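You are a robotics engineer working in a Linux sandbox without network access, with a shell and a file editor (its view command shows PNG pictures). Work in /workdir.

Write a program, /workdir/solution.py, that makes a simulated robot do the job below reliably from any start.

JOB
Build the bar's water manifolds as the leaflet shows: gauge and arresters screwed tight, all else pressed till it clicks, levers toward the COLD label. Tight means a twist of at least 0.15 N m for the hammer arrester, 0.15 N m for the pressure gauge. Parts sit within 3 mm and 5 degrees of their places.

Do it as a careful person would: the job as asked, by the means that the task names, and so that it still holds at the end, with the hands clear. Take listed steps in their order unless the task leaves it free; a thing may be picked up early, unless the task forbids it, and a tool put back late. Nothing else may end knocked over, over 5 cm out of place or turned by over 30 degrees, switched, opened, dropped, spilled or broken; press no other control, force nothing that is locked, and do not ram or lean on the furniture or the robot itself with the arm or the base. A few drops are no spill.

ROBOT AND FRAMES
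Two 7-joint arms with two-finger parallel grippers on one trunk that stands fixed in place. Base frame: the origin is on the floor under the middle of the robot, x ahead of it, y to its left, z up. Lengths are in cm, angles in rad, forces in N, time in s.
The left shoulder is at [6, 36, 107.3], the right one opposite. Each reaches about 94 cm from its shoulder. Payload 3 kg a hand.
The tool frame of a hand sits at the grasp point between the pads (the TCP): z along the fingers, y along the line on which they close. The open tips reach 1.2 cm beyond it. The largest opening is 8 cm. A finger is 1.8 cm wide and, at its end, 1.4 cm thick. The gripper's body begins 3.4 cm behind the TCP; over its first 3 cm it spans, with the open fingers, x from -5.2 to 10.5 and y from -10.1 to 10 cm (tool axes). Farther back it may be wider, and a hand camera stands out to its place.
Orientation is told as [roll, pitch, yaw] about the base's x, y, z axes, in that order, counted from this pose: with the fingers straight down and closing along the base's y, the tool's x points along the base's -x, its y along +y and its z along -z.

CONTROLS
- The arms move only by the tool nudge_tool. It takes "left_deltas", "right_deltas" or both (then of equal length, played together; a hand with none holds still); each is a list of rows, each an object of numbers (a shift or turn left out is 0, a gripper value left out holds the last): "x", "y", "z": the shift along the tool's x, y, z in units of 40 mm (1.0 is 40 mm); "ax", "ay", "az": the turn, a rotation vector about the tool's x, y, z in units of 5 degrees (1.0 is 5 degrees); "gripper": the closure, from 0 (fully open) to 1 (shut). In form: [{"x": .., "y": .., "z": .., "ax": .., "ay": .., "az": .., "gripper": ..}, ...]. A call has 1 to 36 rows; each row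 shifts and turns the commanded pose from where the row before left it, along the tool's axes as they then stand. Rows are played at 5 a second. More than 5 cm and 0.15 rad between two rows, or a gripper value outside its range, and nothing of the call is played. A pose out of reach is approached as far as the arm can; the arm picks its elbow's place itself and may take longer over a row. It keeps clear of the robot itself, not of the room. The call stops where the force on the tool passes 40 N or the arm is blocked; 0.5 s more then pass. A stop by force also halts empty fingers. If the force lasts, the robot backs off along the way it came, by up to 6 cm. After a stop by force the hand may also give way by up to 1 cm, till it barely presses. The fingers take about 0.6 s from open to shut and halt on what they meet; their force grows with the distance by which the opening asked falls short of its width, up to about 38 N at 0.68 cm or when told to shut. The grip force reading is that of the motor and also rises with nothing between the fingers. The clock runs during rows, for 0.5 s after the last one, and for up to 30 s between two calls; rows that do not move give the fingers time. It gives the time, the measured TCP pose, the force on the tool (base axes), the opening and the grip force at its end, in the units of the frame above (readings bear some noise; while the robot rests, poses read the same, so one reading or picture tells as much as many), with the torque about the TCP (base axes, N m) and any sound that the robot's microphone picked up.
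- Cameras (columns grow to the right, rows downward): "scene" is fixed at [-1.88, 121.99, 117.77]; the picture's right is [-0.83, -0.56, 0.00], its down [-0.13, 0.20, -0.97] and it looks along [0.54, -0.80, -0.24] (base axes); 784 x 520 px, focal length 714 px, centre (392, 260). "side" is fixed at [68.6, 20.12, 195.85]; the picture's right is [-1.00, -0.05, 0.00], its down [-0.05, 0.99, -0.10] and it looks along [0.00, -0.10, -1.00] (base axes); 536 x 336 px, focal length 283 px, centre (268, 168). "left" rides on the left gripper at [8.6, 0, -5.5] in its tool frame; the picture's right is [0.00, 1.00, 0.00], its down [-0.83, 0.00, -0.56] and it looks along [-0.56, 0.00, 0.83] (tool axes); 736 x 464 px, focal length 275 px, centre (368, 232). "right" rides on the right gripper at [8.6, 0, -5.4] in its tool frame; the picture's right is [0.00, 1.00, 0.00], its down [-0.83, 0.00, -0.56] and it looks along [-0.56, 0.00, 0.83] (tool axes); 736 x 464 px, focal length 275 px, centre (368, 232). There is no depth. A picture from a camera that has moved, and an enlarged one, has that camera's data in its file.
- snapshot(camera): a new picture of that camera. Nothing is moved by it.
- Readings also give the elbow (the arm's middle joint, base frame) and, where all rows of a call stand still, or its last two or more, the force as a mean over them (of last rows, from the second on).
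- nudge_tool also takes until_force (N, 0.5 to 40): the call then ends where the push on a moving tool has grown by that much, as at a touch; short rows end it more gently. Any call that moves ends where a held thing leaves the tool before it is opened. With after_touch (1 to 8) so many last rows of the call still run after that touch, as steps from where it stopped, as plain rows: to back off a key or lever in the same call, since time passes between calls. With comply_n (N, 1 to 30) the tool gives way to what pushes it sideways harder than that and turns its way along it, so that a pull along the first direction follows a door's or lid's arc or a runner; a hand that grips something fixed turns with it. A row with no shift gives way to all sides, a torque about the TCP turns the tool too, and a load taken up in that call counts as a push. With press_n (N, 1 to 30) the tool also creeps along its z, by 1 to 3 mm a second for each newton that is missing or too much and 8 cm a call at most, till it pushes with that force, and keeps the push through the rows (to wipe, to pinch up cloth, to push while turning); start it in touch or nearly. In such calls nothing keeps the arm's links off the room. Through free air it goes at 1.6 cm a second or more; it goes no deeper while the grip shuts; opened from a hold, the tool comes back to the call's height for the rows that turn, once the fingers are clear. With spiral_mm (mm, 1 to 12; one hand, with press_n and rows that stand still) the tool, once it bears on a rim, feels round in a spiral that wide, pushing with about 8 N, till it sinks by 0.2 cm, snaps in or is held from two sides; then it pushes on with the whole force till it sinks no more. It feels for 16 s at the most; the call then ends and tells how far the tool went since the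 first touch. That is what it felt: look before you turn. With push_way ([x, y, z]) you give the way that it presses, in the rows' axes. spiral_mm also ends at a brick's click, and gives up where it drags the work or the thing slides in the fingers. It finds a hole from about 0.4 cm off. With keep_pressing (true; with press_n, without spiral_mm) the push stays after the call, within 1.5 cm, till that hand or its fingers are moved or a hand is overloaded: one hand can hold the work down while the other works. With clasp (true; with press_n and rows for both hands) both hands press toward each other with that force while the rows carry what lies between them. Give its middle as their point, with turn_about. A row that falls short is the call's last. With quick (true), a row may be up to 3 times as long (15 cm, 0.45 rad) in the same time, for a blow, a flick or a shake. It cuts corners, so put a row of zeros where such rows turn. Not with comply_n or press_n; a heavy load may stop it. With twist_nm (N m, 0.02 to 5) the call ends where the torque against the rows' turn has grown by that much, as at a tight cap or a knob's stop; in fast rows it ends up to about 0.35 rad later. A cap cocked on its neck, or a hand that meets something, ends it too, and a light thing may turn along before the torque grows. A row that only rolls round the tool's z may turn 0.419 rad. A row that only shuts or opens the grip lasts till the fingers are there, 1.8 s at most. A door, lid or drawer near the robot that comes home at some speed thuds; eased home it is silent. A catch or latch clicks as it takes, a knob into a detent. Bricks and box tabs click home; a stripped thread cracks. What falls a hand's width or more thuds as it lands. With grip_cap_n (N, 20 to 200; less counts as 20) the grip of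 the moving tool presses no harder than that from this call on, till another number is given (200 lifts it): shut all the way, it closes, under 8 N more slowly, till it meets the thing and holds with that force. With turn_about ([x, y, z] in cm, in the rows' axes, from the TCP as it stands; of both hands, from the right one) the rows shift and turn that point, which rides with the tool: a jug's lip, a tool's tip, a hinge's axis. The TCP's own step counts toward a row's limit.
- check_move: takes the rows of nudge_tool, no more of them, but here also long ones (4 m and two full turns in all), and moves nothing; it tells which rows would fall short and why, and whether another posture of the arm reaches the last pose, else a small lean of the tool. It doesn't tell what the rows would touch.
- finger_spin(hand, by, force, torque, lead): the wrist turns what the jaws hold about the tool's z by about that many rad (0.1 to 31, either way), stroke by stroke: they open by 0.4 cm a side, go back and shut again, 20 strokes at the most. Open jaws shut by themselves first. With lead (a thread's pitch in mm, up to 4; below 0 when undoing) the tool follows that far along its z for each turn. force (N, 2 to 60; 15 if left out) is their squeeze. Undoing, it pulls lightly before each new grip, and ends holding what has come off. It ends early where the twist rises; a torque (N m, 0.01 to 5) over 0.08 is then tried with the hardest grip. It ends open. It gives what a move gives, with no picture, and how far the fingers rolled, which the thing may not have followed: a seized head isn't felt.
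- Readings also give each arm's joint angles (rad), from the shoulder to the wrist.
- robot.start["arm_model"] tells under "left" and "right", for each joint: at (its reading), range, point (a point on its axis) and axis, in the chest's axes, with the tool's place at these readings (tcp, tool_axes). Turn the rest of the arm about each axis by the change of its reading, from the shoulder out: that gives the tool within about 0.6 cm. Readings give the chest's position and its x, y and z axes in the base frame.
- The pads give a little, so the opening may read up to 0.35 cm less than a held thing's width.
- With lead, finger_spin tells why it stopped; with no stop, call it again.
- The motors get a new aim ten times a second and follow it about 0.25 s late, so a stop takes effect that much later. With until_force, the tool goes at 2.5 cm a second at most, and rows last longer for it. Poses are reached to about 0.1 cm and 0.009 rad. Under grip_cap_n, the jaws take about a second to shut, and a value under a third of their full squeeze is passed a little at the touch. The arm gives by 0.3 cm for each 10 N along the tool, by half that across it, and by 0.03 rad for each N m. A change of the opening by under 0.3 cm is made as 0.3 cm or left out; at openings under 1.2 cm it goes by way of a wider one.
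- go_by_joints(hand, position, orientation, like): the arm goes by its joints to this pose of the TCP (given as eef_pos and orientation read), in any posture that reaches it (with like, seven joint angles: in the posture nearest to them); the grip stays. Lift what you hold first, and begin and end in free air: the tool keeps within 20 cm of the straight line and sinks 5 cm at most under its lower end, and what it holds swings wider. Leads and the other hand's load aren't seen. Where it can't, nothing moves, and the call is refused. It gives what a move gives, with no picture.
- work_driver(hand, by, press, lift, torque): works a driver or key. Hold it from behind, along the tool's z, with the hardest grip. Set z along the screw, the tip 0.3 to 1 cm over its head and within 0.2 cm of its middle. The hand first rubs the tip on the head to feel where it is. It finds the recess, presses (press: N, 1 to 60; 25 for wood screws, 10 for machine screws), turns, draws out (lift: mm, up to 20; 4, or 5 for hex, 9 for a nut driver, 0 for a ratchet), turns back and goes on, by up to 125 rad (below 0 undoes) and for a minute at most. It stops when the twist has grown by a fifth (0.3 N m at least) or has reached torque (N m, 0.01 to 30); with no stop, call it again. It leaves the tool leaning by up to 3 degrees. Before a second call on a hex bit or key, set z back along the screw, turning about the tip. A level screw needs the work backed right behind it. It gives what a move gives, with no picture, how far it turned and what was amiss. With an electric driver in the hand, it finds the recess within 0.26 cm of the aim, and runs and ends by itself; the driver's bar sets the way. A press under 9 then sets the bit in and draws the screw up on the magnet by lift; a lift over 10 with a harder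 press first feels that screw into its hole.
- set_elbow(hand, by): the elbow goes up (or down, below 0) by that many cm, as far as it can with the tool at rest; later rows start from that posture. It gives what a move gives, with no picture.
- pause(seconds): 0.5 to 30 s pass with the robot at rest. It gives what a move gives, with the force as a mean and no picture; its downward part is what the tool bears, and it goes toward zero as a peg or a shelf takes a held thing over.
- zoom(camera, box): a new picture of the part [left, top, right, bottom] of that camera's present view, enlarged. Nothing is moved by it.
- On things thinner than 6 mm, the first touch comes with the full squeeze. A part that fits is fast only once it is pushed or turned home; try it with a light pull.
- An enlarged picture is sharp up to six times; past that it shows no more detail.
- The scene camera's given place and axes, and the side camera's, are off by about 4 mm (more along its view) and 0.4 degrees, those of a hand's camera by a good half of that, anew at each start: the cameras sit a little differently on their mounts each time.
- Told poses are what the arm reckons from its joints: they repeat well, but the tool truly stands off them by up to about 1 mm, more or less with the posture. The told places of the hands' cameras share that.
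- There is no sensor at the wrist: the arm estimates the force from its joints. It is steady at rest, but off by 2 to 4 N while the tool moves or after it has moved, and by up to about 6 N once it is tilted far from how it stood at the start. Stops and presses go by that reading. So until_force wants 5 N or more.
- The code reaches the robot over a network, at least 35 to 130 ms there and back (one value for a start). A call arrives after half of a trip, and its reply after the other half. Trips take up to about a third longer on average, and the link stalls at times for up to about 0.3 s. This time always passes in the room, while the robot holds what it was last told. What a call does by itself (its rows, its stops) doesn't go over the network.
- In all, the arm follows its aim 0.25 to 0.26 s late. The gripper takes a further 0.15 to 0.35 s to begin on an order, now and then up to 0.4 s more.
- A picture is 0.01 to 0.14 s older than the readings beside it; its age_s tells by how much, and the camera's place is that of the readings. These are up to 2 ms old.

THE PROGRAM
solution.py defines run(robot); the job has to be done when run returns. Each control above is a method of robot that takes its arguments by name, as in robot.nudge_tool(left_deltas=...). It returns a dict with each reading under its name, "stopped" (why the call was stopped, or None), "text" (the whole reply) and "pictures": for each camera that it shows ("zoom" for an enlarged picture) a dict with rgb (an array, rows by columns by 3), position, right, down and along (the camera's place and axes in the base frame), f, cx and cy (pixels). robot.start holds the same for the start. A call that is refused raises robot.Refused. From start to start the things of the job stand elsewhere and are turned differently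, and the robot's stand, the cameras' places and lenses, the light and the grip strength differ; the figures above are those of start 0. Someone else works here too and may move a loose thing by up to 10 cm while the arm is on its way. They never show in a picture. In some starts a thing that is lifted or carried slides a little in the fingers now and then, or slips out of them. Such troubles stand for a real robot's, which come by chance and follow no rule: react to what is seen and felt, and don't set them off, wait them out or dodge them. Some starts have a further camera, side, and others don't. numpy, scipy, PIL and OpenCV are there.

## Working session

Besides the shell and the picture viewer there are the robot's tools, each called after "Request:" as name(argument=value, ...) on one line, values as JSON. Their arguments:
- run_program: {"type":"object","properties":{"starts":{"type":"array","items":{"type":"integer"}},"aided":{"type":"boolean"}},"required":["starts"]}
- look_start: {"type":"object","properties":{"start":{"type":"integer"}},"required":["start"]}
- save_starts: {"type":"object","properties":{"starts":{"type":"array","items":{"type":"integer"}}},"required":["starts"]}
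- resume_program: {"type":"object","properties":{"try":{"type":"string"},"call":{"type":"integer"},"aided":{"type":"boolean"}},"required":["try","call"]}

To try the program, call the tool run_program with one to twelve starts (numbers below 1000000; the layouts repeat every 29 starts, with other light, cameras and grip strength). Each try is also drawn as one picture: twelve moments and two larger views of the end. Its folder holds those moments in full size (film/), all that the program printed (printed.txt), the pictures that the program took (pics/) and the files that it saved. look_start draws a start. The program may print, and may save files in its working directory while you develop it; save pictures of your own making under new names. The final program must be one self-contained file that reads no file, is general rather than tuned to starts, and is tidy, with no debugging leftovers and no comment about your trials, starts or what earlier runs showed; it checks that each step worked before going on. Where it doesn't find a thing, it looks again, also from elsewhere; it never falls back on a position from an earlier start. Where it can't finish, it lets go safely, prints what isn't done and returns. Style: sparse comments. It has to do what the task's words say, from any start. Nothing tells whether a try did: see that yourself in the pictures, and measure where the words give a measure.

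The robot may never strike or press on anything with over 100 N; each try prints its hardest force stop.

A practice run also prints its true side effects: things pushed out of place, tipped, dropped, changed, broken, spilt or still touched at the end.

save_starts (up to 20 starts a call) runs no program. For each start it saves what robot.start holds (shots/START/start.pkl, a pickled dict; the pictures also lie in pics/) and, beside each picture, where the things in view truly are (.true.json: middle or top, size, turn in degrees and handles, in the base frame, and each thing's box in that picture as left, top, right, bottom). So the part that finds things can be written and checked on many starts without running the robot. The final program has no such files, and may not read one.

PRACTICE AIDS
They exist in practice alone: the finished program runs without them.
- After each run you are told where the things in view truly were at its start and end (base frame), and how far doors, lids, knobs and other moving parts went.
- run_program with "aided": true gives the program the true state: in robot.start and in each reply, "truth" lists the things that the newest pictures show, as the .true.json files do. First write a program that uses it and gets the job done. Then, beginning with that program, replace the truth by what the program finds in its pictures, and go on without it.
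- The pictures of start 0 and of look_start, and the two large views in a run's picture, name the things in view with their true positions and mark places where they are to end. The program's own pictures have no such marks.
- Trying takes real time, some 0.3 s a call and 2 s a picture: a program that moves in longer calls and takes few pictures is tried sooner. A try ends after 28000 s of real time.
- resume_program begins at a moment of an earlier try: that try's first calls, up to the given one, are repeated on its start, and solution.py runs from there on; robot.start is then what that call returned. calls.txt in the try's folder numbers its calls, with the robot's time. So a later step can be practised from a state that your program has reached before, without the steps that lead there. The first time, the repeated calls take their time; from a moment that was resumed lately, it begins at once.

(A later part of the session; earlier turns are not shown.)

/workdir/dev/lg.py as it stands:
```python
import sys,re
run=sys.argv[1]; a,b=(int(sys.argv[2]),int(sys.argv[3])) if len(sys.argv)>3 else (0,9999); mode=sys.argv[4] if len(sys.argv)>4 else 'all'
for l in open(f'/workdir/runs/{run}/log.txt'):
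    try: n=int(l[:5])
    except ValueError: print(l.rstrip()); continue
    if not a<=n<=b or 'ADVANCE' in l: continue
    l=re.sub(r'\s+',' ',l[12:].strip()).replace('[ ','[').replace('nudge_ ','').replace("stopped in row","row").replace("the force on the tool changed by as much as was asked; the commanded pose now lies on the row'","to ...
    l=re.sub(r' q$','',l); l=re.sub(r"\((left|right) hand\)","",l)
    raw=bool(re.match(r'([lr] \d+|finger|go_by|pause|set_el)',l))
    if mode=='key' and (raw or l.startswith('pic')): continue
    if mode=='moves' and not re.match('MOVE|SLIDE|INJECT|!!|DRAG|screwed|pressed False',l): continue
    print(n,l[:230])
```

Request:
run_program(starts=[321,325,326,329,336,339,340,341,343,319,322,345], aided=true)

```text
start 321: the program ran to its end; ended at 1294 s after 588 calls; force stops 0; side effects: none; picture: runs/060_start321/film.png
truly, at the start (base frame, cm): manifold board middle [67.7, -6.0, 75.3], turned -85.0 degrees; hot manifold middle [78.3, 35.0, 75.8], turned -129.0 degrees; hot valve middle [62.0, 19.1, 75.1], turned 62.0 degrees; pipe stub middle [72.1, -34.1, 79.0], turned -85.0 degrees; hot valve middle [84.3, 1.3, 75.1], turned -130.0 degrees; pipe stub middle [66.7, -40.7, 79.0], turned -85.0 degrees; hot valve middle [48.0, 19.7, 75.1], turned -168.0 degrees; pipe stub middle [73.2, -46.1, 79.0], turned -85.0 degrees; hammer arrester middle [50.1, -25.7, 75.3], turned -29.0 degrees; cold manifold middle [49.4, -5.4, 77.3], turned -92.0 degrees; cold valve middle [72.7, 19.8, 75.1], turned -90.0 degrees; pipe stub middle [66.1, -34.7, 79.0], turned -85.0 degrees; cold valve middle [52.9, 29.5, 75.1], turned -32.0 degrees; pipe stub middle [72.7, -40.1, 79.0], turned -85.0 degrees;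 cold valve middle [56.7, 37.6, 75.1], turned -76.0 degrees; pipe stub middle [67.2, -46.6, 79.0], turned -85.0 degrees
truly, at the end (base frame, cm): manifold board middle [67.8, -6.1, 75.3], turned -85.0 degrees; hot manifold middle [72.0, -9.0, 79.1], turned -85.0 degrees; hot valve middle [71.1, -5.8, 83.4], turned -86.0 degrees; pipe stub middle [71.3, -0.3, 88.6], turned -85.0 degrees; hot valve middle [70.7, -0.3, 83.4], turned -85.0 degrees; pipe stub middle [71.8, -5.7, 88.6], turned -85.0 degrees; hot valve middle [71.6, -11.3, 83.4], turned -83.0 degrees; pipe stub middle [72.2, -11.2, 88.6], turned -85.0 degrees; hammer arrester middle [72.7, -17.9, 84.5], turned -53.0 degrees; cold manifold middle [63.8, -6.4, 79.1], turned -85.0 degrees; cold valve middle [62.7, -0.9, 83.4], turned -85.0 degrees; pipe stub middle [63.3, -0.9, 88.6], turned -55.0 degrees; cold valve middle [63.6, -11.9, 83.4], turned -85.0 degrees; pipe stub middle [63.8, -6.4, 88.6], turned -85.0 degrees; cold valve middle [63.2, -6.4, 83.4], turned -84.0 degrees; pipe stub middle [64.2, -11.9, 88.6], turned -85.0 degrees
88: the hot manifold has been moved
558: the cold stub slipped out of the right hand
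586: Both manifolds are built.
calls 586 clock 1294 real 1249 cpu 48

start 325: the program ran to its end; ended at 1403 s after 654 calls; force stops 0; side effects: none; picture: runs/060_start325/film.png
truly, at the start (base frame, cm): manifold board middle [73.4, -6.1, 75.3], turned -91.0 degrees; hot manifold middle [68.4, 32.0, 75.8], turned -88.0 degrees; hot valve middle [47.8, 1.5, 75.1], turned -68.0 degrees; pipe stub middle [72.1, -31.2, 79.0], turned -91.0 degrees; hot valve middle [52.9, 13.0, 75.1], turned -13.0 degrees; pipe stub middle [66.0, -37.1, 79.0], turned -91.0 degrees; hot valve middle [53.4, 34.5, 75.1], turned 7.0 degrees; pipe stub middle [71.9, -43.2, 79.0], turned -91.0 degrees; hammer arrester middle [89.2, -35.4, 75.3], turned 1.0 degrees; cold manifold middle [59.5, -6.7, 77.3], turned 89.0 degrees; cold valve middle [51.7, 45.2, 75.1], turned 59.0 degrees; pipe stub middle [66.1, -31.1, 79.0], turned -91.0 degrees; cold valve middle [84.4, 28.0, 75.1], turned -93.0 degrees; pipe stub middle [72.0, -37.2, 79.0], turned -91.0 degrees; cold valve middle [53.8, 25.0, 75.1], turned 129.0 degrees; pipe stub middle [65.9, -43.1, 79.0], turned -91.0 degrees
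truly, at the end (base frame, cm): manifold board middle [67.7, -4.3, 75.3], turned -92.0 degrees; hot manifold middle [71.5, -7.7, 79.1], turned -92.0 degrees; hot valve middle [71.0, -4.4, 83.4], turned -91.0 degrees; pipe stub middle [71.8, 1.0, 88.6], turned -92.0 degrees; hot valve middle [70.9, -9.9, 83.4], turned -93.0 degrees; pipe stub middle [71.7, -4.5, 88.6], turned -92.0 degrees; hot valve middle [71.2, 1.1, 83.4], turned -93.0 degrees; pipe stub middle [71.5, -9.9, 88.6], turned -91.0 degrees; hammer arrester middle [63.2, -16.4, 84.5], turned -41.0 degrees; cold manifold middle [63.7, -4.2, 79.1], turned -92.0 degrees; cold valve middle [62.8, -9.6, 83.4], turned -92.0 degrees; pipe stub middle [63.9, 1.3, 88.6], turned -93.0 degrees; cold valve middle [63.3, 1.4, 83.4], turned -94.0 degrees; pipe stub middle [63.7, -4.2, 88.6], turned -92.0 degrees; cold valve middle [63.0, -4.1, 83.4], turned -92.0 degrees; pipe stub middle [63.5, -9.7, 88.6], turned -93.0 degrees
68: the cold manifold has to go the other way round
652: Both manifolds are built.
calls 652 clock 1403 real 1357 cpu 49

start 326: the program ran to its end; ended at 673 s after 256 calls; force stops 0; side effects: none; picture: runs/060_start326/film.png
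truly, at the start (base frame, cm): manifold board middle [72.2, -3.7, 75.3], turned -90.0 degrees; hot manifold middle [83.5, 24.5, 75.8], turned 175.0 degrees; hot valve middle [64.5, 24.1, 75.1], turned 138.0 degrees; pipe stub middle [75.9, -29.6, 79.0], turned -80.0 degrees; hot valve middle [49.8, 23.5, 75.1], turned -74.0 degrees; pipe stub middle [71.1, -36.6, 79.0], turned -80.0 degrees; hot valve middle [50.1, 30.2, 75.1], turned -102.0 degrees; pipe stub middle [78.1, -41.4, 79.0], turned -80.0 degrees; hammer arrester middle [86.5, -26.1, 75.3], turned 103.0 degrees; cold manifold middle [54.8, -9.3, 77.3], turned 86.0 degrees; cold valve middle [53.5, 10.1, 75.1], turned 85.0 degrees; pipe stub middle [70.0, -30.7, 79.0], turned -80.0 degrees; cold valve middle [50.1, 43.4, 75.1], turned -59.0 degrees; pipe stub middle [77.0, -35.5, 79.0], turned -80.0 degrees; cold valve middle [61.5, 36.6, 75.1], turned 143.0 degrees; pipe stub middle [72.2, -42.5, 79.0], turned -80.0 degrees
truly, at the end (base frame, cm): manifold board middle [64.5, -3.7, 75.3], turned -89.0 degrees; hot manifold middle [68.6, -6.8, 79.1], turned -89.0 degrees; hot valve middle [64.5, 24.1, 75.1], turned 138.0 degrees; pipe stub middle [75.9, -29.6, 79.0], turned -80.0 degrees; hot valve middle [49.8, 23.5, 75.1], turned -74.0 degrees; pipe stub middle [71.1, -36.6, 79.0], turned -80.0 degrees; hot valve middle [50.1, 30.2, 75.1], turned -102.0 degrees; pipe stub middle [78.1, -41.4, 79.0], turned -80.0 degrees; hammer arrester middle [68.8, -15.8, 84.5], turned -74.0 degrees; cold manifold middle [60.5, -3.8, 79.1], turned -89.0 degrees; cold valve middle [74.3, 30.3, 75.1], turned 45.0 degrees; pipe stub middle [70.0, -30.7, 79.0], turned -80.0 degrees; cold valve middle [50.1,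 43.4, 75.1], turned -59.0 degrees; pipe stub middle [77.0, -35.5, 79.0], turned -80.0 degrees; cold valve middle [61.5, 36.6, 75.1], turned 143.0 degrees; pipe stub middle [72.2, -42.5, 79.0], turned -80.0 degrees
55: the arrester slipped out of the right hand
114: the cold manifold has to go the other way round
248: no way to go on with arrester or gauge
250: no way to go on with arrester or gauge
252: no way to go on with arrester or gauge
254: Not done: 1 x arrester not fitted; 3 x cold valve not fitted; 3 x cold stub not fitted; 3 x hot valve not fitted; 3 x hot stub not fitted
calls 254 clock 673 real 654 cpu 42

start 329: the program ran to its end; ended at 1506 s after 691 calls; force stops 0; side effects: none; picture: runs/060_start329/film.png
truly, at the start (base frame, cm): manifold board middle [72.6, 5.1, 75.3], turned 85.0 degrees; hot manifold middle [79.9, 38.1, 75.8], turned 111.0 degrees; hot valve middle [48.4, 23.8, 75.1], turned 78.0 degrees; pipe stub middle [79.6, -24.8, 79.0], turned -87.0 degrees; hot valve middle [63.4, 35.3, 75.1], turned 51.0 degrees; pipe stub middle [73.9, -31.1, 79.0], turned -87.0 degrees; hot valve middle [47.2, 37.6, 75.1], turned 91.0 degrees; pipe stub middle [80.2, -36.8, 79.0], turned -87.0 degrees; hammer arrester middle [47.5, -22.3, 75.3], turned 19.0 degrees; cold manifold middle [55.7, 0.5, 77.3], turned -81.0 degrees; cold valve middle [56.1, 24.2, 75.1], turned -139.0 degrees; pipe stub middle [73.6, -25.1, 79.0], turned -87.0 degrees; cold valve middle [60.0, 52.0, 75.1], turned -115.0 degrees; pipe stub middle [79.9, -30.8, 79.0], turned -87.0 degrees; cold valve middle [50.9, 44.5, 75.1], turned 26.0 degrees; pipe stub middle [74.2, -37.1, 79.0], turned -87.0 degrees
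truly, at the end (base frame, cm): manifold board middle [62.8, 3.5, 75.3], turned 88.0 degrees; hot manifold middle [58.9, 6.9, 79.1], turned 88.0 degrees; hot valve middle [59.2, -1.9, 83.4], turned 88.0 degrees; pipe stub middle [59.0, 9.1, 88.6], turned -92.0 degrees; hot valve middle [59.6, 9.1, 83.4], turned 89.0 degrees; pipe stub middle [58.8, 3.6, 88.6], turned -92.0 degrees; hot valve middle [59.4, 3.6, 83.4], turned 89.0 degrees; pipe stub middle [58.6, -1.8, 88.6], turned -92.0 degrees; hammer arrester middle [59.2, 15.8, 84.5], turned -137.0 degrees; cold manifold middle [66.8, 3.4, 79.1], turned 88.0 degrees; cold valve middle [67.2, -2.2, 83.4], turned 87.0 degrees; pipe stub middle [67.0, 8.9, 88.6], turned -92.0 degrees; cold valve middle [67.4, 3.4, 83.4], turned 89.0 degrees; pipe stub middle [66.8, 3.4, 88.6], turned -92.0 degrees; cold valve middle [67.6, 8.9, 83.4], turned 89.0 degrees; pipe stub middle [66.6, -2.1, 88.6], turned -92.0 degrees
181: the arrester slipped out of the right hand
267: the cold valve has been moved
348: the hot valve slipped out of the left hand
527: the hot valve slipped out of the left hand
689: Both manifolds are built.
calls 689 clock 1505 real 1438 cpu 55

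start 336: the program ran to its end; ended at 1407 s after 659 calls; force stops 0; side effects: none; picture: runs/060_start336/film.png
truly, at the start (base frame, cm): manifold board middle [80.8, -6.9, 75.3], turned -86.0 degrees; hot manifold middle [81.0, 29.9, 75.8], turned 3.0 degrees; hot valve middle [61.6, 49.0, 75.1], turned 51.0 degrees; pipe stub middle [93.7, -36.1, 79.0], turned -118.0 degrees; hot valve middle [68.9, 20.5, 75.1], turned 102.0 degrees; pipe stub middle [85.6, -38.6, 79.0], turned -118.0 degrees; hot valve middle [79.5, 17.5, 75.1], turned -82.0 degrees; pipe stub middle [88.1, -46.7, 79.0], turned -118.0 degrees; hammer arrester middle [62.3, -36.0, 75.3], turned 112.0 degrees; cold manifold middle [62.1, -5.4, 77.3], turned -93.0 degrees; cold valve middle [61.0, 34.3, 75.1], turned -48.0 degrees; pipe stub middle [88.4, -33.3, 79.0], turned -118.0 degrees; cold valve middle [62.1, 23.2, 75.1], turned 0.0 degrees; pipe stub middle [90.9, -41.4, 79.0], turned -118.0 degrees; cold valve middle [70.4, 41.1, 75.1], turned -145.0 degrees; pipe stub middle [82.8, -43.9, 79.0], turned -118.0 degrees
truly, at the end (base frame, cm): manifold board middle [69.0, -8.5, 75.3], turned -82.0 degrees; hot manifold middle [73.4, -11.2, 79.1], turned -82.0 degrees; hot valve middle [72.3, -8.0, 83.4], turned -83.0 degrees; pipe stub middle [73.8, -13.4, 88.6], turned -127.0 degrees; hot valve middle [73.1, -13.5, 83.4], turned -84.0 degrees; pipe stub middle [72.2, -2.5, 88.6], turned -112.0 degrees; hot valve middle [71.6, -2.6, 83.4], turned -83.0 degrees; pipe stub middle [72.9, -7.9, 88.6], turned -112.0 degrees; hammer arrester middle [74.7, -20.0, 84.5], turned -111.0 degrees; cold manifold middle [65.0, -9.1, 79.1], turned -82.0 degrees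; cold valve middle [63.6, -3.7, 83.4], turned -81.0 degrees; pipe stub middle [65.0, -9.1, 88.6], turned -112.0 degrees; cold valve middle [64.4, -9.2, 83.4], turned -82.0 degrees; pipe stub middle [65.8, -14.5, 88.6], turned -127.0 degrees; cold valve middle [65.2, -14.6, 83.4], turned -82.0 degrees; pipe stub middle [64.3, -3.6, 88.6], turned -112.0 degrees
55: the cold manifold has been moved
187: the arrester has shifted in the fingers
309: the hot valve slipped out of the left hand
657: Both manifolds are built.
calls 657 clock 1407 real 1331 cpu 50

start 339: the program ran to its end; ended at 1380 s after 629 calls; force stops 0; side effects: none; picture: runs/060_start339/film.png
truly, at the start (base frame, cm): manifold board middle [82.6, 15.5, 75.3], turned -85.0 degrees; hot manifold middle [91.3, 48.9, 75.8], turned -136.0 degrees; hot valve middle [75.2, 52.5, 75.1], turned -133.0 degrees; pipe stub middle [83.9, -12.2, 79.0], turned -111.0 degrees; hot valve middle [70.3, 42.5, 75.1], turned -148.0 degrees; pipe stub middle [76.2, -15.7, 79.0], turned -111.0 degrees; hot valve middle [62.4, 47.0, 75.1], turned 48.0 degrees; pipe stub middle [79.7, -23.4, 79.0], turned -111.0 degrees; hammer arrester middle [60.7, -23.9, 75.3], turned -122.0 degrees; cold manifold middle [67.7, 11.9, 77.3], turned -90.0 degrees; cold valve middle [60.6, 29.2, 75.1], turned 180.0 degrees; pipe stub middle [78.3, -10.1, 79.0], turned -111.0 degrees; cold valve middle [61.4, 37.7, 75.1], turned -53.0 degrees; pipe stub middle [81.8, -17.8, 79.0], turned -111.0 degrees; cold valve middle [74.3, 63.7, 75.1], turned 136.0 degrees; pipe stub middle [74.1, -21.3, 79.0], turned -111.0 degrees
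truly, at the end (base frame, cm): manifold board middle [64.8, 13.9, 75.3], turned -82.0 degrees; hot manifold middle [69.3, 11.3, 79.1], turned -82.0 degrees; hot valve middle [68.2, 14.4, 83.4], turned -81.0 degrees; pipe stub middle [68.0, 20.0, 88.6], turned -96.0 degrees; hot valve middle [69.0, 9.0, 83.4], turned -83.0 degrees; pipe stub middle [68.8, 14.5, 88.6], turned -97.0 degrees; hot valve middle [67.4, 19.9, 83.4], turned -82.0 degrees; pipe stub middle [69.6, 9.1, 88.6], turned -112.0 degrees; hammer arrester middle [62.7, 1.3, 84.5], turned -81.0 degrees; cold manifold middle [60.9, 13.4, 79.1], turned -82.0 degrees; cold valve middle [59.5, 18.7, 83.4], turned -82.0 degrees; pipe stub middle [60.1, 18.8, 88.6], turned -112.0 degrees; cold valve middle [60.3, 13.3, 83.4], turned -83.0 degrees; pipe stub middle [61.7, 7.9, 88.6], turned -111.0 degrees; cold valve middle [61.1, 7.8, 83.4], turned -82.0 degrees; pipe stub middle [60.9, 13.4, 88.6], turned -111.0 degrees
114: the left hand did not get there
624: Both manifolds are built.
calls 624 clock 1379 real 1356 cpu 58

start 340: the program ran to its end; ended at 1432 s after 665 calls; force stops 0; side effects: none; picture: runs/060_start340/film.png
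truly, at the start (base frame, cm): manifold board middle [71.6, 10.1, 75.3], turned -89.0 degrees; hot manifold middle [85.8, 13.4, 75.8], turned 91.0 degrees; hot valve middle [57.8, 32.4, 75.1], turned -99.0 degrees; pipe stub middle [80.5, -18.2, 79.0], turned -88.0 degrees; hot valve middle [63.1, 40.5, 75.2], turned -160.0 degrees; pipe stub middle [74.7, -24.4, 79.0], turned -88.0 degrees; hot valve middle [68.9, 53.9, 75.1], turned 171.0 degrees; pipe stub middle [80.9, -30.2, 79.0], turned -88.0 degrees; hammer arrester middle [62.7, -11.9, 75.3], turned 10.0 degrees; cold manifold middle [54.4, 7.9, 77.3], turned 101.0 degrees; cold valve middle [87.2, 44.7, 75.1], turned 79.0 degrees; pipe stub middle [74.5, -18.4, 79.0], turned -88.0 degrees; cold valve middle [68.6, 39.4, 75.2], turned -28.0 degrees; pipe stub middle [80.7, -24.2, 79.0], turned -88.0 degrees; cold valve middle [60.4, 50.4, 75.1], turned -54.0 degrees; pipe stub middle [74.9, -30.4, 79.0], turned -88.0 degrees
truly, at the end (base frame, cm): manifold board middle [60.0, 6.3, 75.3], turned -86.0 degrees; hot manifold middle [64.2, 3.3, 79.1], turned -86.0 degrees; hot valve middle [63.3, 6.5, 83.4], turned -85.0 degrees; pipe stub middle [63.5, 12.1, 88.6], turned -86.0 degrees; hot valve middle [62.9, 12.0, 83.4], turned -84.0 degrees; pipe stub middle [63.9, 6.6, 88.6], turned -86.0 degrees; hot valve middle [63.7, 1.1, 83.4], turned -88.0 degrees; pipe stub middle [64.4, 1.1, 88.6], turned -85.0 degrees; hammer arrester middle [56.9, -6.2, 84.5], turned -42.0 degrees; cold manifold middle [56.0, 6.0, 79.1], turned -86.0 degrees; cold valve middle [54.9, 11.4, 83.4], turned -84.0 degrees; pipe stub middle [55.5, 11.5, 88.6], turned -86.0 degrees; cold valve middle [55.4, 5.9, 83.4], turned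 -85.0 degrees; pipe stub middle [56.0, 6.0, 88.6], turned -86.0 degrees; cold valve middle [55.8, 0.4, 83.4], turned -84.0 degrees; pipe stub middle [56.4, 0.5, 88.6], turned -85.0 degrees
58: the hot manifold does not sit in the left hand as it should
60: the hot manifold does not sit in the left hand as it should
62: the hot manifold does not sit in the left hand as it should
64: the hot manifold does not sit in the left hand as it should
99: the cold manifold has to go the other way round
663: Both manifolds are built.
calls 663 clock 1432 real 1369 cpu 53

start 341: the program ran to its end; ended at 1659 s after 743 calls; force stops 0; side effects: none; picture: runs/060_start341/film.png
truly, at the start (base frame, cm): manifold board middle [65.9, 3.3, 75.3], turned -91.0 degrees; hot manifold middle [91.0, 42.0, 75.8], turned 130.0 degrees; hot valve middle [54.1, 44.8, 75.1], turned 66.0 degrees; pipe stub middle [75.8, -23.9, 79.0], turned -87.0 degrees; hot valve middle [47.4, 26.2, 75.1], turned -58.0 degrees; pipe stub middle [70.1, -30.2, 79.0], turned -87.0 degrees; hot valve middle [86.5, 25.5, 75.1], turned 28.0 degrees; pipe stub middle [76.4, -35.9, 79.0], turned -87.0 degrees; hammer arrester middle [92.8, -19.6, 75.3], turned 147.0 degrees; cold manifold middle [53.5, 5.0, 77.3], turned -90.0 degrees; cold valve middle [47.4, 11.8, 75.1], turned 1.0 degrees; pipe stub middle [69.8, -24.2, 79.0], turned -87.0 degrees; cold valve middle [56.3, 28.8, 75.1], turned -175.0 degrees; pipe stub middle [76.1, -29.9, 79.0], turned -87.0 degrees; cold valve middle [65.6, 42.2, 75.1], turned -36.0 degrees; pipe stub middle [70.4, -36.2, 79.0], turned -87.0 degrees
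truly, at the end (base frame, cm): manifold board middle [61.9, 2.9, 75.3], turned -92.0 degrees; hot manifold middle [65.8, -0.4, 79.1], turned -91.0 degrees; hot valve middle [65.3, 2.8, 83.4], turned -92.0 degrees; pipe stub middle [66.1, 8.3, 88.6], turned -92.0 degrees; hot valve middle [65.2, -2.6, 83.4], turned -92.0 degrees; pipe stub middle [65.9, 2.8, 88.6], turned -92.0 degrees; hot valve middle [65.4, 8.4, 83.4], turned -94.0 degrees; pipe stub middle [65.8, -2.7, 88.6], turned -42.0 degrees; hammer arrester middle [57.6, -9.1, 84.5], turned -47.0 degrees; cold manifold middle [57.9, 3.1, 79.1], turned -92.0 degrees; cold valve middle [57.5, 8.6, 83.4], turned -92.0 degrees; pipe stub middle [58.1, 8.6, 88.6], turned -92.0 degrees; cold valve middle [57.2, -2.4, 83.4], turned -94.0 degrees; pipe stub middle [58.0, 3.1, 88.6], turned -92.0 degrees; cold valve middle [57.3, 3.1, 83.4], turned -92.0 degrees; pipe stub middle [57.8, -2.5, 88.6], turned -91.0 degrees
97: the hot manifold slipped out of the left hand
482: the cold valve slipped out of the left hand
605: the cold stub slipped out of the right hand
657: the hot stub slipped out of the right hand
688: the hot stub slipped out of the right hand
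741: Both manifolds are built.
calls 741 clock 1658 real 1543 cpu 62

start 343: the program ran to its end; ended at 1339 s after 586 calls; force stops 0; side effects: none; picture: runs/060_start343/film.png
truly, at the start (base frame, cm): manifold board middle [67.6, -2.5, 75.3], turned -85.0 degrees; hot manifold middle [85.1, 40.5, 75.8], turned -98.0 degrees; hot valve middle [54.3, 45.9, 75.1], turned 107.0 degrees; pipe stub middle [78.3, -26.9, 79.0], turned -71.0 degrees; hot valve middle [53.0, 25.4, 75.1], turned -109.0 degrees; pipe stub middle [74.5, -34.5, 79.0], turned -71.0 degrees; hot valve middle [71.6, 43.8, 75.1], turned -65.0 degrees; pipe stub middle [82.1, -38.3, 79.0], turned -71.0 degrees; hammer arrester middle [51.1, -33.6, 75.3], turned 3.0 degrees; cold manifold middle [52.6, -0.3, 77.3], turned -86.0 degrees; cold valve middle [62.0, 32.9, 75.1], turned -56.0 degrees; pipe stub middle [72.6, -28.8, 79.0], turned -71.0 degrees; cold valve middle [48.8, 19.7, 75.1], turned 57.0 degrees; pipe stub middle [80.2, -32.6, 79.0], turned -71.0 degrees; cold valve middle [77.0, 24.0, 75.1], turned -87.0 degrees; pipe stub middle [76.4, -40.2, 79.0], turned -71.0 degrees
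truly, at the end (base frame, cm): manifold board middle [67.4, -3.0, 75.3], turned -87.0 degrees; hot manifold middle [71.6, -6.0, 79.1], turned -87.0 degrees; hot valve middle [70.8, -2.8, 83.4], turned -86.0 degrees; pipe stub middle [71.1, 2.7, 88.6], turned -71.0 degrees; hot valve middle [71.1, -8.3, 83.4], turned -86.0 degrees; pipe stub middle [71.4, -2.8, 88.6], turned -71.0 degrees; hot valve middle [70.4, 2.7, 83.4], turned -86.0 degrees; pipe stub middle [71.7, -8.3, 88.6], turned -72.0 degrees; hammer arrester middle [64.1, -15.4, 84.5], turned -71.0 degrees; cold manifold middle [63.4, -3.2, 79.1], turned -87.0 degrees; cold valve middle [63.1, -8.7, 83.4], turned -86.0 degrees; pipe stub middle [63.1, 2.3, 88.6], turned -72.0 degrees; cold valve middle [62.5, 2.2, 83.4], turned -87.0 degrees; pipe stub middle [63.4, -3.2, 88.6], turned -72.0 degrees; cold valve middle [62.8, -3.2, 83.4], turned -87.0 degrees; pipe stub middle [63.7, -8.7, 88.6], turned -72.0 degrees
584: Both manifolds are built.
calls 584 clock 1339 real 1329 cpu 45

start 319: the program ran to its end; ended at 1386 s after 638 calls; force stops 0; side effects: none; picture: runs/060_start319/film.png
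truly, at the start (base frame, cm): manifold board middle [78.4, 3.1, 75.3], turned -87.0 degrees; hot manifold middle [94.2, 37.9, 75.8], turned -3.0 degrees; hot valve middle [60.2, 33.0, 75.1], turned -156.0 degrees; pipe stub middle [80.7, -24.0, 79.0], turned -115.0 degrees; hot valve middle [71.8, 28.6, 75.1], turned 70.0 degrees; pipe stub middle [72.7, -26.8, 79.0], turned -115.0 degrees; hot valve middle [80.0, 29.0, 75.1], turned -178.0 degrees; pipe stub middle [75.6, -34.8, 79.0], turned -115.0 degrees; hammer arrester middle [62.7, -17.4, 75.3], turned -77.0 degrees; cold manifold middle [61.9, 9.1, 77.3], turned 97.0 degrees; cold valve middle [79.7, 60.0, 75.1], turned -48.0 degrees; pipe stub middle [75.3, -21.4, 79.0], turned -115.0 degrees; cold valve middle [65.3, 43.4, 75.1], turned -98.0 degrees; pipe stub middle [78.1, -29.4, 79.0], turned -115.0 degrees; cold valve middle [90.1, 50.1, 75.1], turned 59.0 degrees; pipe stub middle [70.1, -32.2, 79.0], turned -115.0 degrees
truly, at the end (base frame, cm): manifold board middle [64.7, 3.0, 75.3], turned -87.0 degrees; hot manifold middle [68.9, -0.1, 79.1], turned -87.0 degrees; hot valve middle [68.3, -2.4, 83.4], turned -86.0 degrees; pipe stub middle [68.7, 3.1, 88.6], turned -117.0 degrees; hot valve middle [68.1, 3.1, 83.4], turned -88.0 degrees; pipe stub middle [68.4, 8.6, 88.6], turned -117.0 degrees; hot valve middle [67.8, 8.6, 83.4], turned -88.0 degrees; pipe stub middle [68.9, -2.4, 88.6], turned -117.0 degrees; hammer arrester middle [61.3, -9.4, 84.5], turned 56.0 degrees; cold manifold middle [60.7, 2.8, 79.1], turned -87.0 degrees; cold valve middle [60.1, 2.8, 83.4], turned -89.0 degrees; pipe stub middle [60.5, 8.3, 88.6], turned -117.0 degrees; cold valve middle [60.3, -2.7, 83.4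], turned -87.0 degrees; pipe stub middle [60.7, 2.8, 88.6], turned -118.0 degrees; cold valve middle [59.8, 8.3, 83.4], turned -88.0 degrees; pipe stub middle [61.0, -2.7, 88.6], turned -87.0 degrees
71: the cold manifold has to go the other way round
636: Both manifolds are built.
calls 636 clock 1386 real 1362 cpu 46

start 322: the program ran to its end; ended at 1347 s after 609 calls; force stops 0; side effects: none; picture: runs/060_start322/film.png
truly, at the start (base frame, cm): manifold board middle [70.5, -5.7, 75.3], turned -88.0 degrees; hot manifold middle [86.0, 33.5, 75.8], turned -54.0 degrees; hot valve middle [85.8, -7.3, 75.1], turned 20.0 degrees; pipe stub middle [82.5, -33.4, 79.0], turned -70.0 degrees; hot valve middle [49.5, -6.6, 75.1], turned -41.0 degrees; pipe stub middle [78.9, -41.1, 79.0], turned -70.0 degrees; hot valve middle [61.4, 26.3, 75.1], turned 27.0 degrees; pipe stub middle [86.5, -44.7, 79.0], turned -70.0 degrees; hammer arrester middle [64.4, -34.3, 75.3], turned -50.0 degrees; cold manifold middle [56.3, -6.5, 77.3], turned -89.0 degrees; cold valve middle [50.9, 24.7, 75.1], turned 160.0 degrees; pipe stub middle [76.8, -35.4, 79.0], turned -70.0 degrees; cold valve middle [60.5, 17.5, 75.1], turned 81.0 degrees; pipe stub middle [84.5, -39.0, 79.0], turned -70.0 degrees; cold valve middle [53.6, 37.8, 75.1], turned 78.0 degrees; pipe stub middle [80.9, -46.7, 79.0], turned -70.0 degrees
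truly, at the end (base frame, cm): manifold board middle [70.3, -5.8, 75.3], turned -89.0 degrees; hot manifold middle [74.4, -8.9, 79.1], turned -89.0 degrees; hot valve middle [73.6, -0.2, 83.4], turned -89.0 degrees; pipe stub middle [74.2, -0.2, 88.6], turned -74.0 degrees; hot valve middle [73.7, -5.7, 83.4], turned -88.0 degrees; pipe stub middle [74.3, -5.7, 88.6], turned -73.0 degrees; hot valve middle [73.8, -11.2, 83.4], turned -88.0 degrees; pipe stub middle [74.4, -11.1, 88.6], turned -73.0 degrees; hammer arrester middle [66.6, -18.1, 84.5], turned -85.0 degrees; cold manifold middle [66.3, -5.9, 79.1], turned -89.0 degrees; cold valve middle [65.8, -11.4, 83.4], turned -88.0 degrees; pipe stub middle [66.2, -0.4, 88.6], turned -74.0 degrees; cold valve middle [65.6, -0.4, 83.4], turned -90.0 degrees; pipe stub middle [66.5, -11.4, 88.6], turned -74.0 degrees; cold valve middle [65.7, -5.9, 83.4], turned -89.0 degrees; pipe stub middle [66.3, -5.9, 88.6], turned -74.0 degrees
607: Both manifolds are built.
calls 607 clock 1347 real 1322 cpu 44

start 345: the program ran to its end; ended at 1421 s after 667 calls; force stops 0; side effects: none; picture: runs/060_start345/film.png
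truly, at the start (base frame, cm): manifold board middle [74.8, 14.8, 75.3], turned -96.0 degrees; hot manifold middle [89.5, 44.3, 75.8], turned -6.0 degrees; hot valve middle [76.0, 56.8, 75.1], turned 6.0 degrees; pipe stub middle [74.0, -9.8, 79.0], turned -79.0 degrees; hot valve middle [59.5, 47.6, 75.1], turned -64.0 degrees; pipe stub middle [69.2, -16.8, 79.0], turned -79.0 degrees; hot valve middle [65.2, 62.2, 75.1], turned -108.0 degrees; pipe stub middle [76.3, -21.6, 79.0], turned -79.0 degrees; hammer arrester middle [57.1, -21.1, 75.3], turned -156.0 degrees; cold manifold middle [54.4, 25.2, 77.3], turned 74.0 degrees; cold valve middle [66.4, 55.2, 75.1], turned -93.0 degrees; pipe stub middle [68.1, -10.9, 79.0], turned -79.0 degrees; cold valve middle [57.8, 57.1, 75.1], turned 3.0 degrees; pipe stub middle [75.1, -15.7, 79.0], turned -79.0 degrees; cold valve middle [67.1, 38.1, 75.1], turned -76.0 degrees; pipe stub middle [70.4, -22.7, 79.0], turned -79.0 degrees
truly, at the end (base frame, cm): manifold board middle [53.6, 13.3, 75.3], turned -92.0 degrees; hot manifold middle [57.5, 9.9, 79.1], turned -92.0 degrees; hot valve middle [57.1, 18.6, 83.4], turned -91.0 degrees; pipe stub middle [57.7, 18.6, 88.6], turned -77.0 degrees; hot valve middle [56.8, 7.7, 83.4], turned -91.0 degrees; pipe stub middle [57.6, 13.1, 88.6], turned -77.0 degrees; hot valve middle [56.9, 13.2, 83.4], turned -92.0 degrees; pipe stub middle [57.4, 7.6, 88.6], turned -77.0 degrees; hammer arrester middle [57.2, 0.9, 84.5], turned 58.0 degrees; cold manifold middle [49.6, 13.4, 79.1], turned -92.0 degrees; cold valve middle [49.1, 18.9, 83.4], turned -92.0 degrees; pipe stub middle [49.7, 18.9, 88.6], turned -76.0 degrees; cold valve middle [48.8, 7.9, 83.4], turned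 -90.0 degrees; pipe stub middle [49.6, 13.3, 88.6], turned -77.0 degrees; cold valve middle [48.9, 13.4, 83.4], turned -93.0 degrees; pipe stub middle [49.4, 7.9, 88.6], turned -77.0 degrees
69: the cold manifold has to go the other way round
665: Both manifolds are built.
calls 665 clock 1421 real 1379 cpu 45
```

```bash
cd /workdir; python dev/lg.py 060_start326 28 256 key | cut -c1-200 | head -90; ls runs/060_start326 | tr '\n' ' '
```

```text
29 find leaflet [0.93, 0.55, 0.46, 0.42] [[99.8, -8.1, 86.9]]
29 find board [0.98] [[72.3, -3.8, 74.9]]
29 find cold manifold [0.97, 0.45, 0.46] [[54.7, -9.3, 76.5]]
29 find hot manifold [1.04, 0.53, 0.7, 0.42] [[83.5, 23.8, 75.8]]
29 find full rack [0.86, 0.53, 0.49, 0.42] [[74.1, -36.1, 76.3]]
43 find gauge [1.07, 0.61, 0.58, 0.54] [[51.8, -33.0, 76.2]]
43 find arrester [1.18, 1.07, 0.49, 0.55] [[92.0, -49.5, 75.3], [86.5, -26.2, 75.3]]
43 find cold valve [1.12, 1.06, 1.05, 0.49, 0.62, 0.5] [[61.8, 36.3, 75.2], [53.4, 9.7, 75.2], [50.0, 43.7, 75.2]]
43 find hot valve [1.08, 1.03, 1.09, 0.53, 0.52, 0.45] [[64.8, 23.9, 75.2], [49.7, 23.8, 75.2], [50.2, 30.5, 75.2]]
43 mounts [(array([0.11, -0.02, -0.24]), array([0.05, 0.06, 0.07])), (array([0.03, 0.07, 0.15]), array([0.04, 0.04, -0.09]))]
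43 MOVE right arrester [92. -49.47 75.28] -> [64. -50. 74.] lean 48>42 skew -52 cost 14.0
49 locate arrester [1.08] [92.01 -49.42 75.28] moved [0. 0.05 0. ] 0.0 TRUE [-5.51 23.3 0.02] tilt 90/90
55 !! the arrester slipped out of the right hand
67 locate arrester [0.01, 1.24, 0.42, 1.21, 1.21, 1.21, 1.24] [99.16 -55.07 75.28] moved [7.79 -6.35 -0.08] 15.2 TRUE [-12.68 28.97 0.02] tilt 90/90
67 MOVE right arrester [86.5 -26.2 75.28] -> [64. -50. 74.] lean 21>70 skew 0 cost 9.9
72 locate arrester [0.94] [86.52 -26.3 75.28] moved [0.04 -0.1 0. ] 0.4 TRUE [-0.02 0.22 0.02] tilt 90/90
81 in hand 0.39x68 0.64x61 0.53x68 0.54x66 0.43x69 0.63x60 0.62x69 0.53x69 0.11x99 0.38x67 0.20x68 0.14x97 0.91x33 0.85x34 0.88x34 0.91x34 [0.05 -0.07 0. ] [0.34 0.01 -0.28] TRUE [0.03 0.03 -0.04] til
83 lower: height 0.01
85 MOVE right cold manifold [54.73 -9.38 76.47] -> [68.24 -3.8 75.8 ] lean 0>0 skew 0 cost 0.0
93 locate cold manifold [1.1] [54.72 -9.43 76.47] moved [-0.02 -0.05 0. ] 0.1 TRUE [0.08 0.13 0. ] tilt 0/0
100 in hand 0.74x441 [-0.04 -0.08 -0.04] [0.07 -0.28 0.36] TRUE [0.05 0.11 -0.03] tilt 0/0
100 locate board [1.3] [72.19 -3.84 74.93] moved [-0.04 -0.04 0. ] 0.0 TRUE [-0. 0.16 0.05] tilt 0/0
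103 in hand 0.69x439 [0.02 -0.03 -0.03] [-0.11 -0.01 -0.12] TRUE [-0.02 0.11 -0.04] tilt 0/0
103 locate board [1.32] [72.2 -3.85 74.93] moved [0.01 -0. 0. ] 0.0 TRUE [-0.01 0.16 0.05] tilt 0/0
105 lower: height 0.18
105 entered: height 0.18 off [0. 0.18]
114 !! the cold manifold has to go the other way round
116 in hand 0.72x456 [-0.02 -0. -0.04] [0.07 -0.33 0.15] TRUE [0.05 0.14 -0.03] tilt 0/0
118 in hand 0.71x452 [0.02 -0. -0.02] [-0.02 -0.16 -0.01] TRUE [0.05 0.06 -0.04] tilt 0/0
120 lower: height 0.05
122 MOVE right cold manifold [57.93 -25.92 76.47] -> [68.21 -3.85 75.8 ] lean 0>0 skew 0 cost 0.4
124 locate cold manifold [1.16] [58.06 -26.11 76.47] moved [0.13 -0.19 0. ] 0.2 TRUE [0.04 0.11 0. ] tilt 0/0
131 in hand 0.75x442 [-0.02 -0.08 -0.03] [0.16 -0.22 0.45] TRUE [0.04 0.2 -0.04] tilt 0/0
131 locate board [1.28] [72.17 -3.88 74.93] moved [-0.03 -0.04 0. ] 0.0 TRUE [0.02 0.1 0.05] tilt 0/0
134 in hand 0.72x450 [0.01 -0.02 -0.02] [-0.09 -0.04 -0.09] TRUE [0.01 0.09 -0.1 ] tilt 0/0
134 locate board [1.31] [72.17 -3.87 74.93] moved [0. 0.01 0. ] 0.0 TRUE [0.02 0.09 0.05] tilt 0/0
136 lower: height 0.20
136 entered: height 0.20 off [0.01 0.14]
139 pressed True height 0.05
141 MOVE left hot manifold [83.5 23.66 75.8 ] -> [56.83 -21.09 74. ] lean 30>60 skew 0 cost 6.0
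146 locate hot manifold [1.13] [83.49 23.79 75.8 ] moved [-0.01 0.13 0. ] 0.0 TRUE [0.02 -0.11 0. ] tilt 90/90
157 in hand 0.73x317 [-0.02 -0.03 0.04] [0.19 0.65 0.31] TRUE [-0.07 -0.02 -0.14] tilt 0/1
159 in hand 0.70x312 [-0.02 -0.02 0.02] [-0.08 -0.04 -0.08] TRUE [-0.07 -0.01 -0.09] tilt 0/0
161 lower: height 0.08
163 MOVE right hot manifold [55.99 -17.96 76.49] -> [76.18 -3.9 75.8 ] lean 0>0 skew 0 cost 0.7
170 locate hot manifold [1.21] [55.92 -18.11 76.49] moved [-0.08 -0.16 0. ] 0.2 TRUE [0.1 0.04 0. ] tilt 0/0
178 in hand 0.64x393 0.65x396 0.68x397 0.69x397 [0.09 -0.08 -0. ] [0.12 -0.01 0.32] TRUE [-0.02 0.17 0.01] tilt 0/0
178 locate board [1.29] [71.27 -3.92 75.72] moved [0.04 -0.04 0. ] 0.0 TRUE [-0.02 0.13 0.05] tilt 0/0
181 in hand 0.68x390 [0. -0.03 0. ] [-0.16 -0.1 -0.13] TRUE [-0.04 0.17 -0.09] tilt 0/1
181 locate board [1.25] [71.27 -3.93 75.72] moved [-0. -0.01 0. ] 0.0 TRUE [-0.02 0.14 0.05] tilt 0/0
183 lower: height 0.17
183 entered: height 0.17 off [0.03 -0.05]
186 pressed True height 0.07
188 MOVE left cold valve [53.44 9.67 75.18] -> [73.81 29.81 75.25] lean 0>0 skew 0 cost 8.6
192 locate cold valve [1.21] [53.47 9.7 75.18] moved [0.03 0.03 0. ] 0.8 TRUE [-0. 0.06 0. ] tilt 90/90
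200 in hand 0.87x100 [-0.04 -0.02 -0. ] [-0.06 -0.21 -0.79] TRUE [0.01 0.01 -0.04] tilt 90/90
202 lower: height -0.03
204 DRAG [-8. 0. 0.]
204 SLIDE right board [72.06 -4.44 76.13] by [-8. 0.] w 1.6 lean 0
207 locate board [1.28] [72. -4.44 76.13] moved [-0.06 -0. 0. ] 0.0 TRUE [0.04 0.14 0.05] tilt 0/0
214 locate board [1.2] [64.37 -4.29 76.13] moved [0.37 0.02 0. ] 2.3 TRUE [-0.01 0.08 0.05] tilt 0/0
214 MOVE right gauge [51.75 -33.02 76.25] -> [60.05 8.26 80.4 ] lean 0>0 skew 0 cost 0.0
217 locate gauge [0.99] [51.75 -33.02 76.25] moved [-0. -0. 0.] 0.0 TRUE none
224 in hand 0.78x110 [-0.15 -0.08 -0.05] [0.01 -0.41 -0.16] TRUE none
224 locate board [1.04] [64.37 -4.31 76.13] moved [-0. -0.03 0. ] 0.0 TRUE [-0.01 0.11 0.05] tilt 0/0
226 lower: height 0.68
226 entered: height 0.68 off [-0.08 0.19]
230 screwed True height 0.00
232 MOVE right arrester [63.85 -49.97 78.12] -> [68.98 -15.85 80.4 ] lean 0>0 skew 0 cost 0.0
234 locate arrester [1.07] [63.96 -50.06 78.12] moved [0.11 -0.09 0. ] 0.0 TRUE [0.04 0.16 0. ] tilt 0/0
242 in hand 0.92x111 0.71x119 0.64x122 0.73x118 [-0.05 -0.07 -0.02] [-0.29 0.01 0.11] TRUE [-0.09 0.09 0.1 ] tilt 1/1
242 locate board [1.25] [64.28 -3.75 76.38] moved [0.08 0.07 0. ] 0.6 TRUE [0.01 0.14 0.05] tilt 0/0
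244 lower: height 0.70
244 entered: height 0.70 off [0. -0.]
246 screwed True height 0.11
248 !! no way to go on with arrester or gauge
250 !! no way to go on with arrester or gauge
252 !! no way to go on with arrester or gauge
254 !! Not done: 1 x arrester not fitted; 3 x cold valve not fitted; 3 x cold stub not fitted; 3 x hot valve not fitted; 3 x hot stub not fitted
calls.txt end.pkl film film.png found.pkl log.txt meas.pkl pics printed.txt solution.py state_122.pkl state_141.pkl state_163.pkl state_188.pkl state_204.pkl state_214.pkl state_232.pkl state_248.pkl state_250.pkl state_252.pkl state_43.pkl state_56.pkl state_85.pkl 
```

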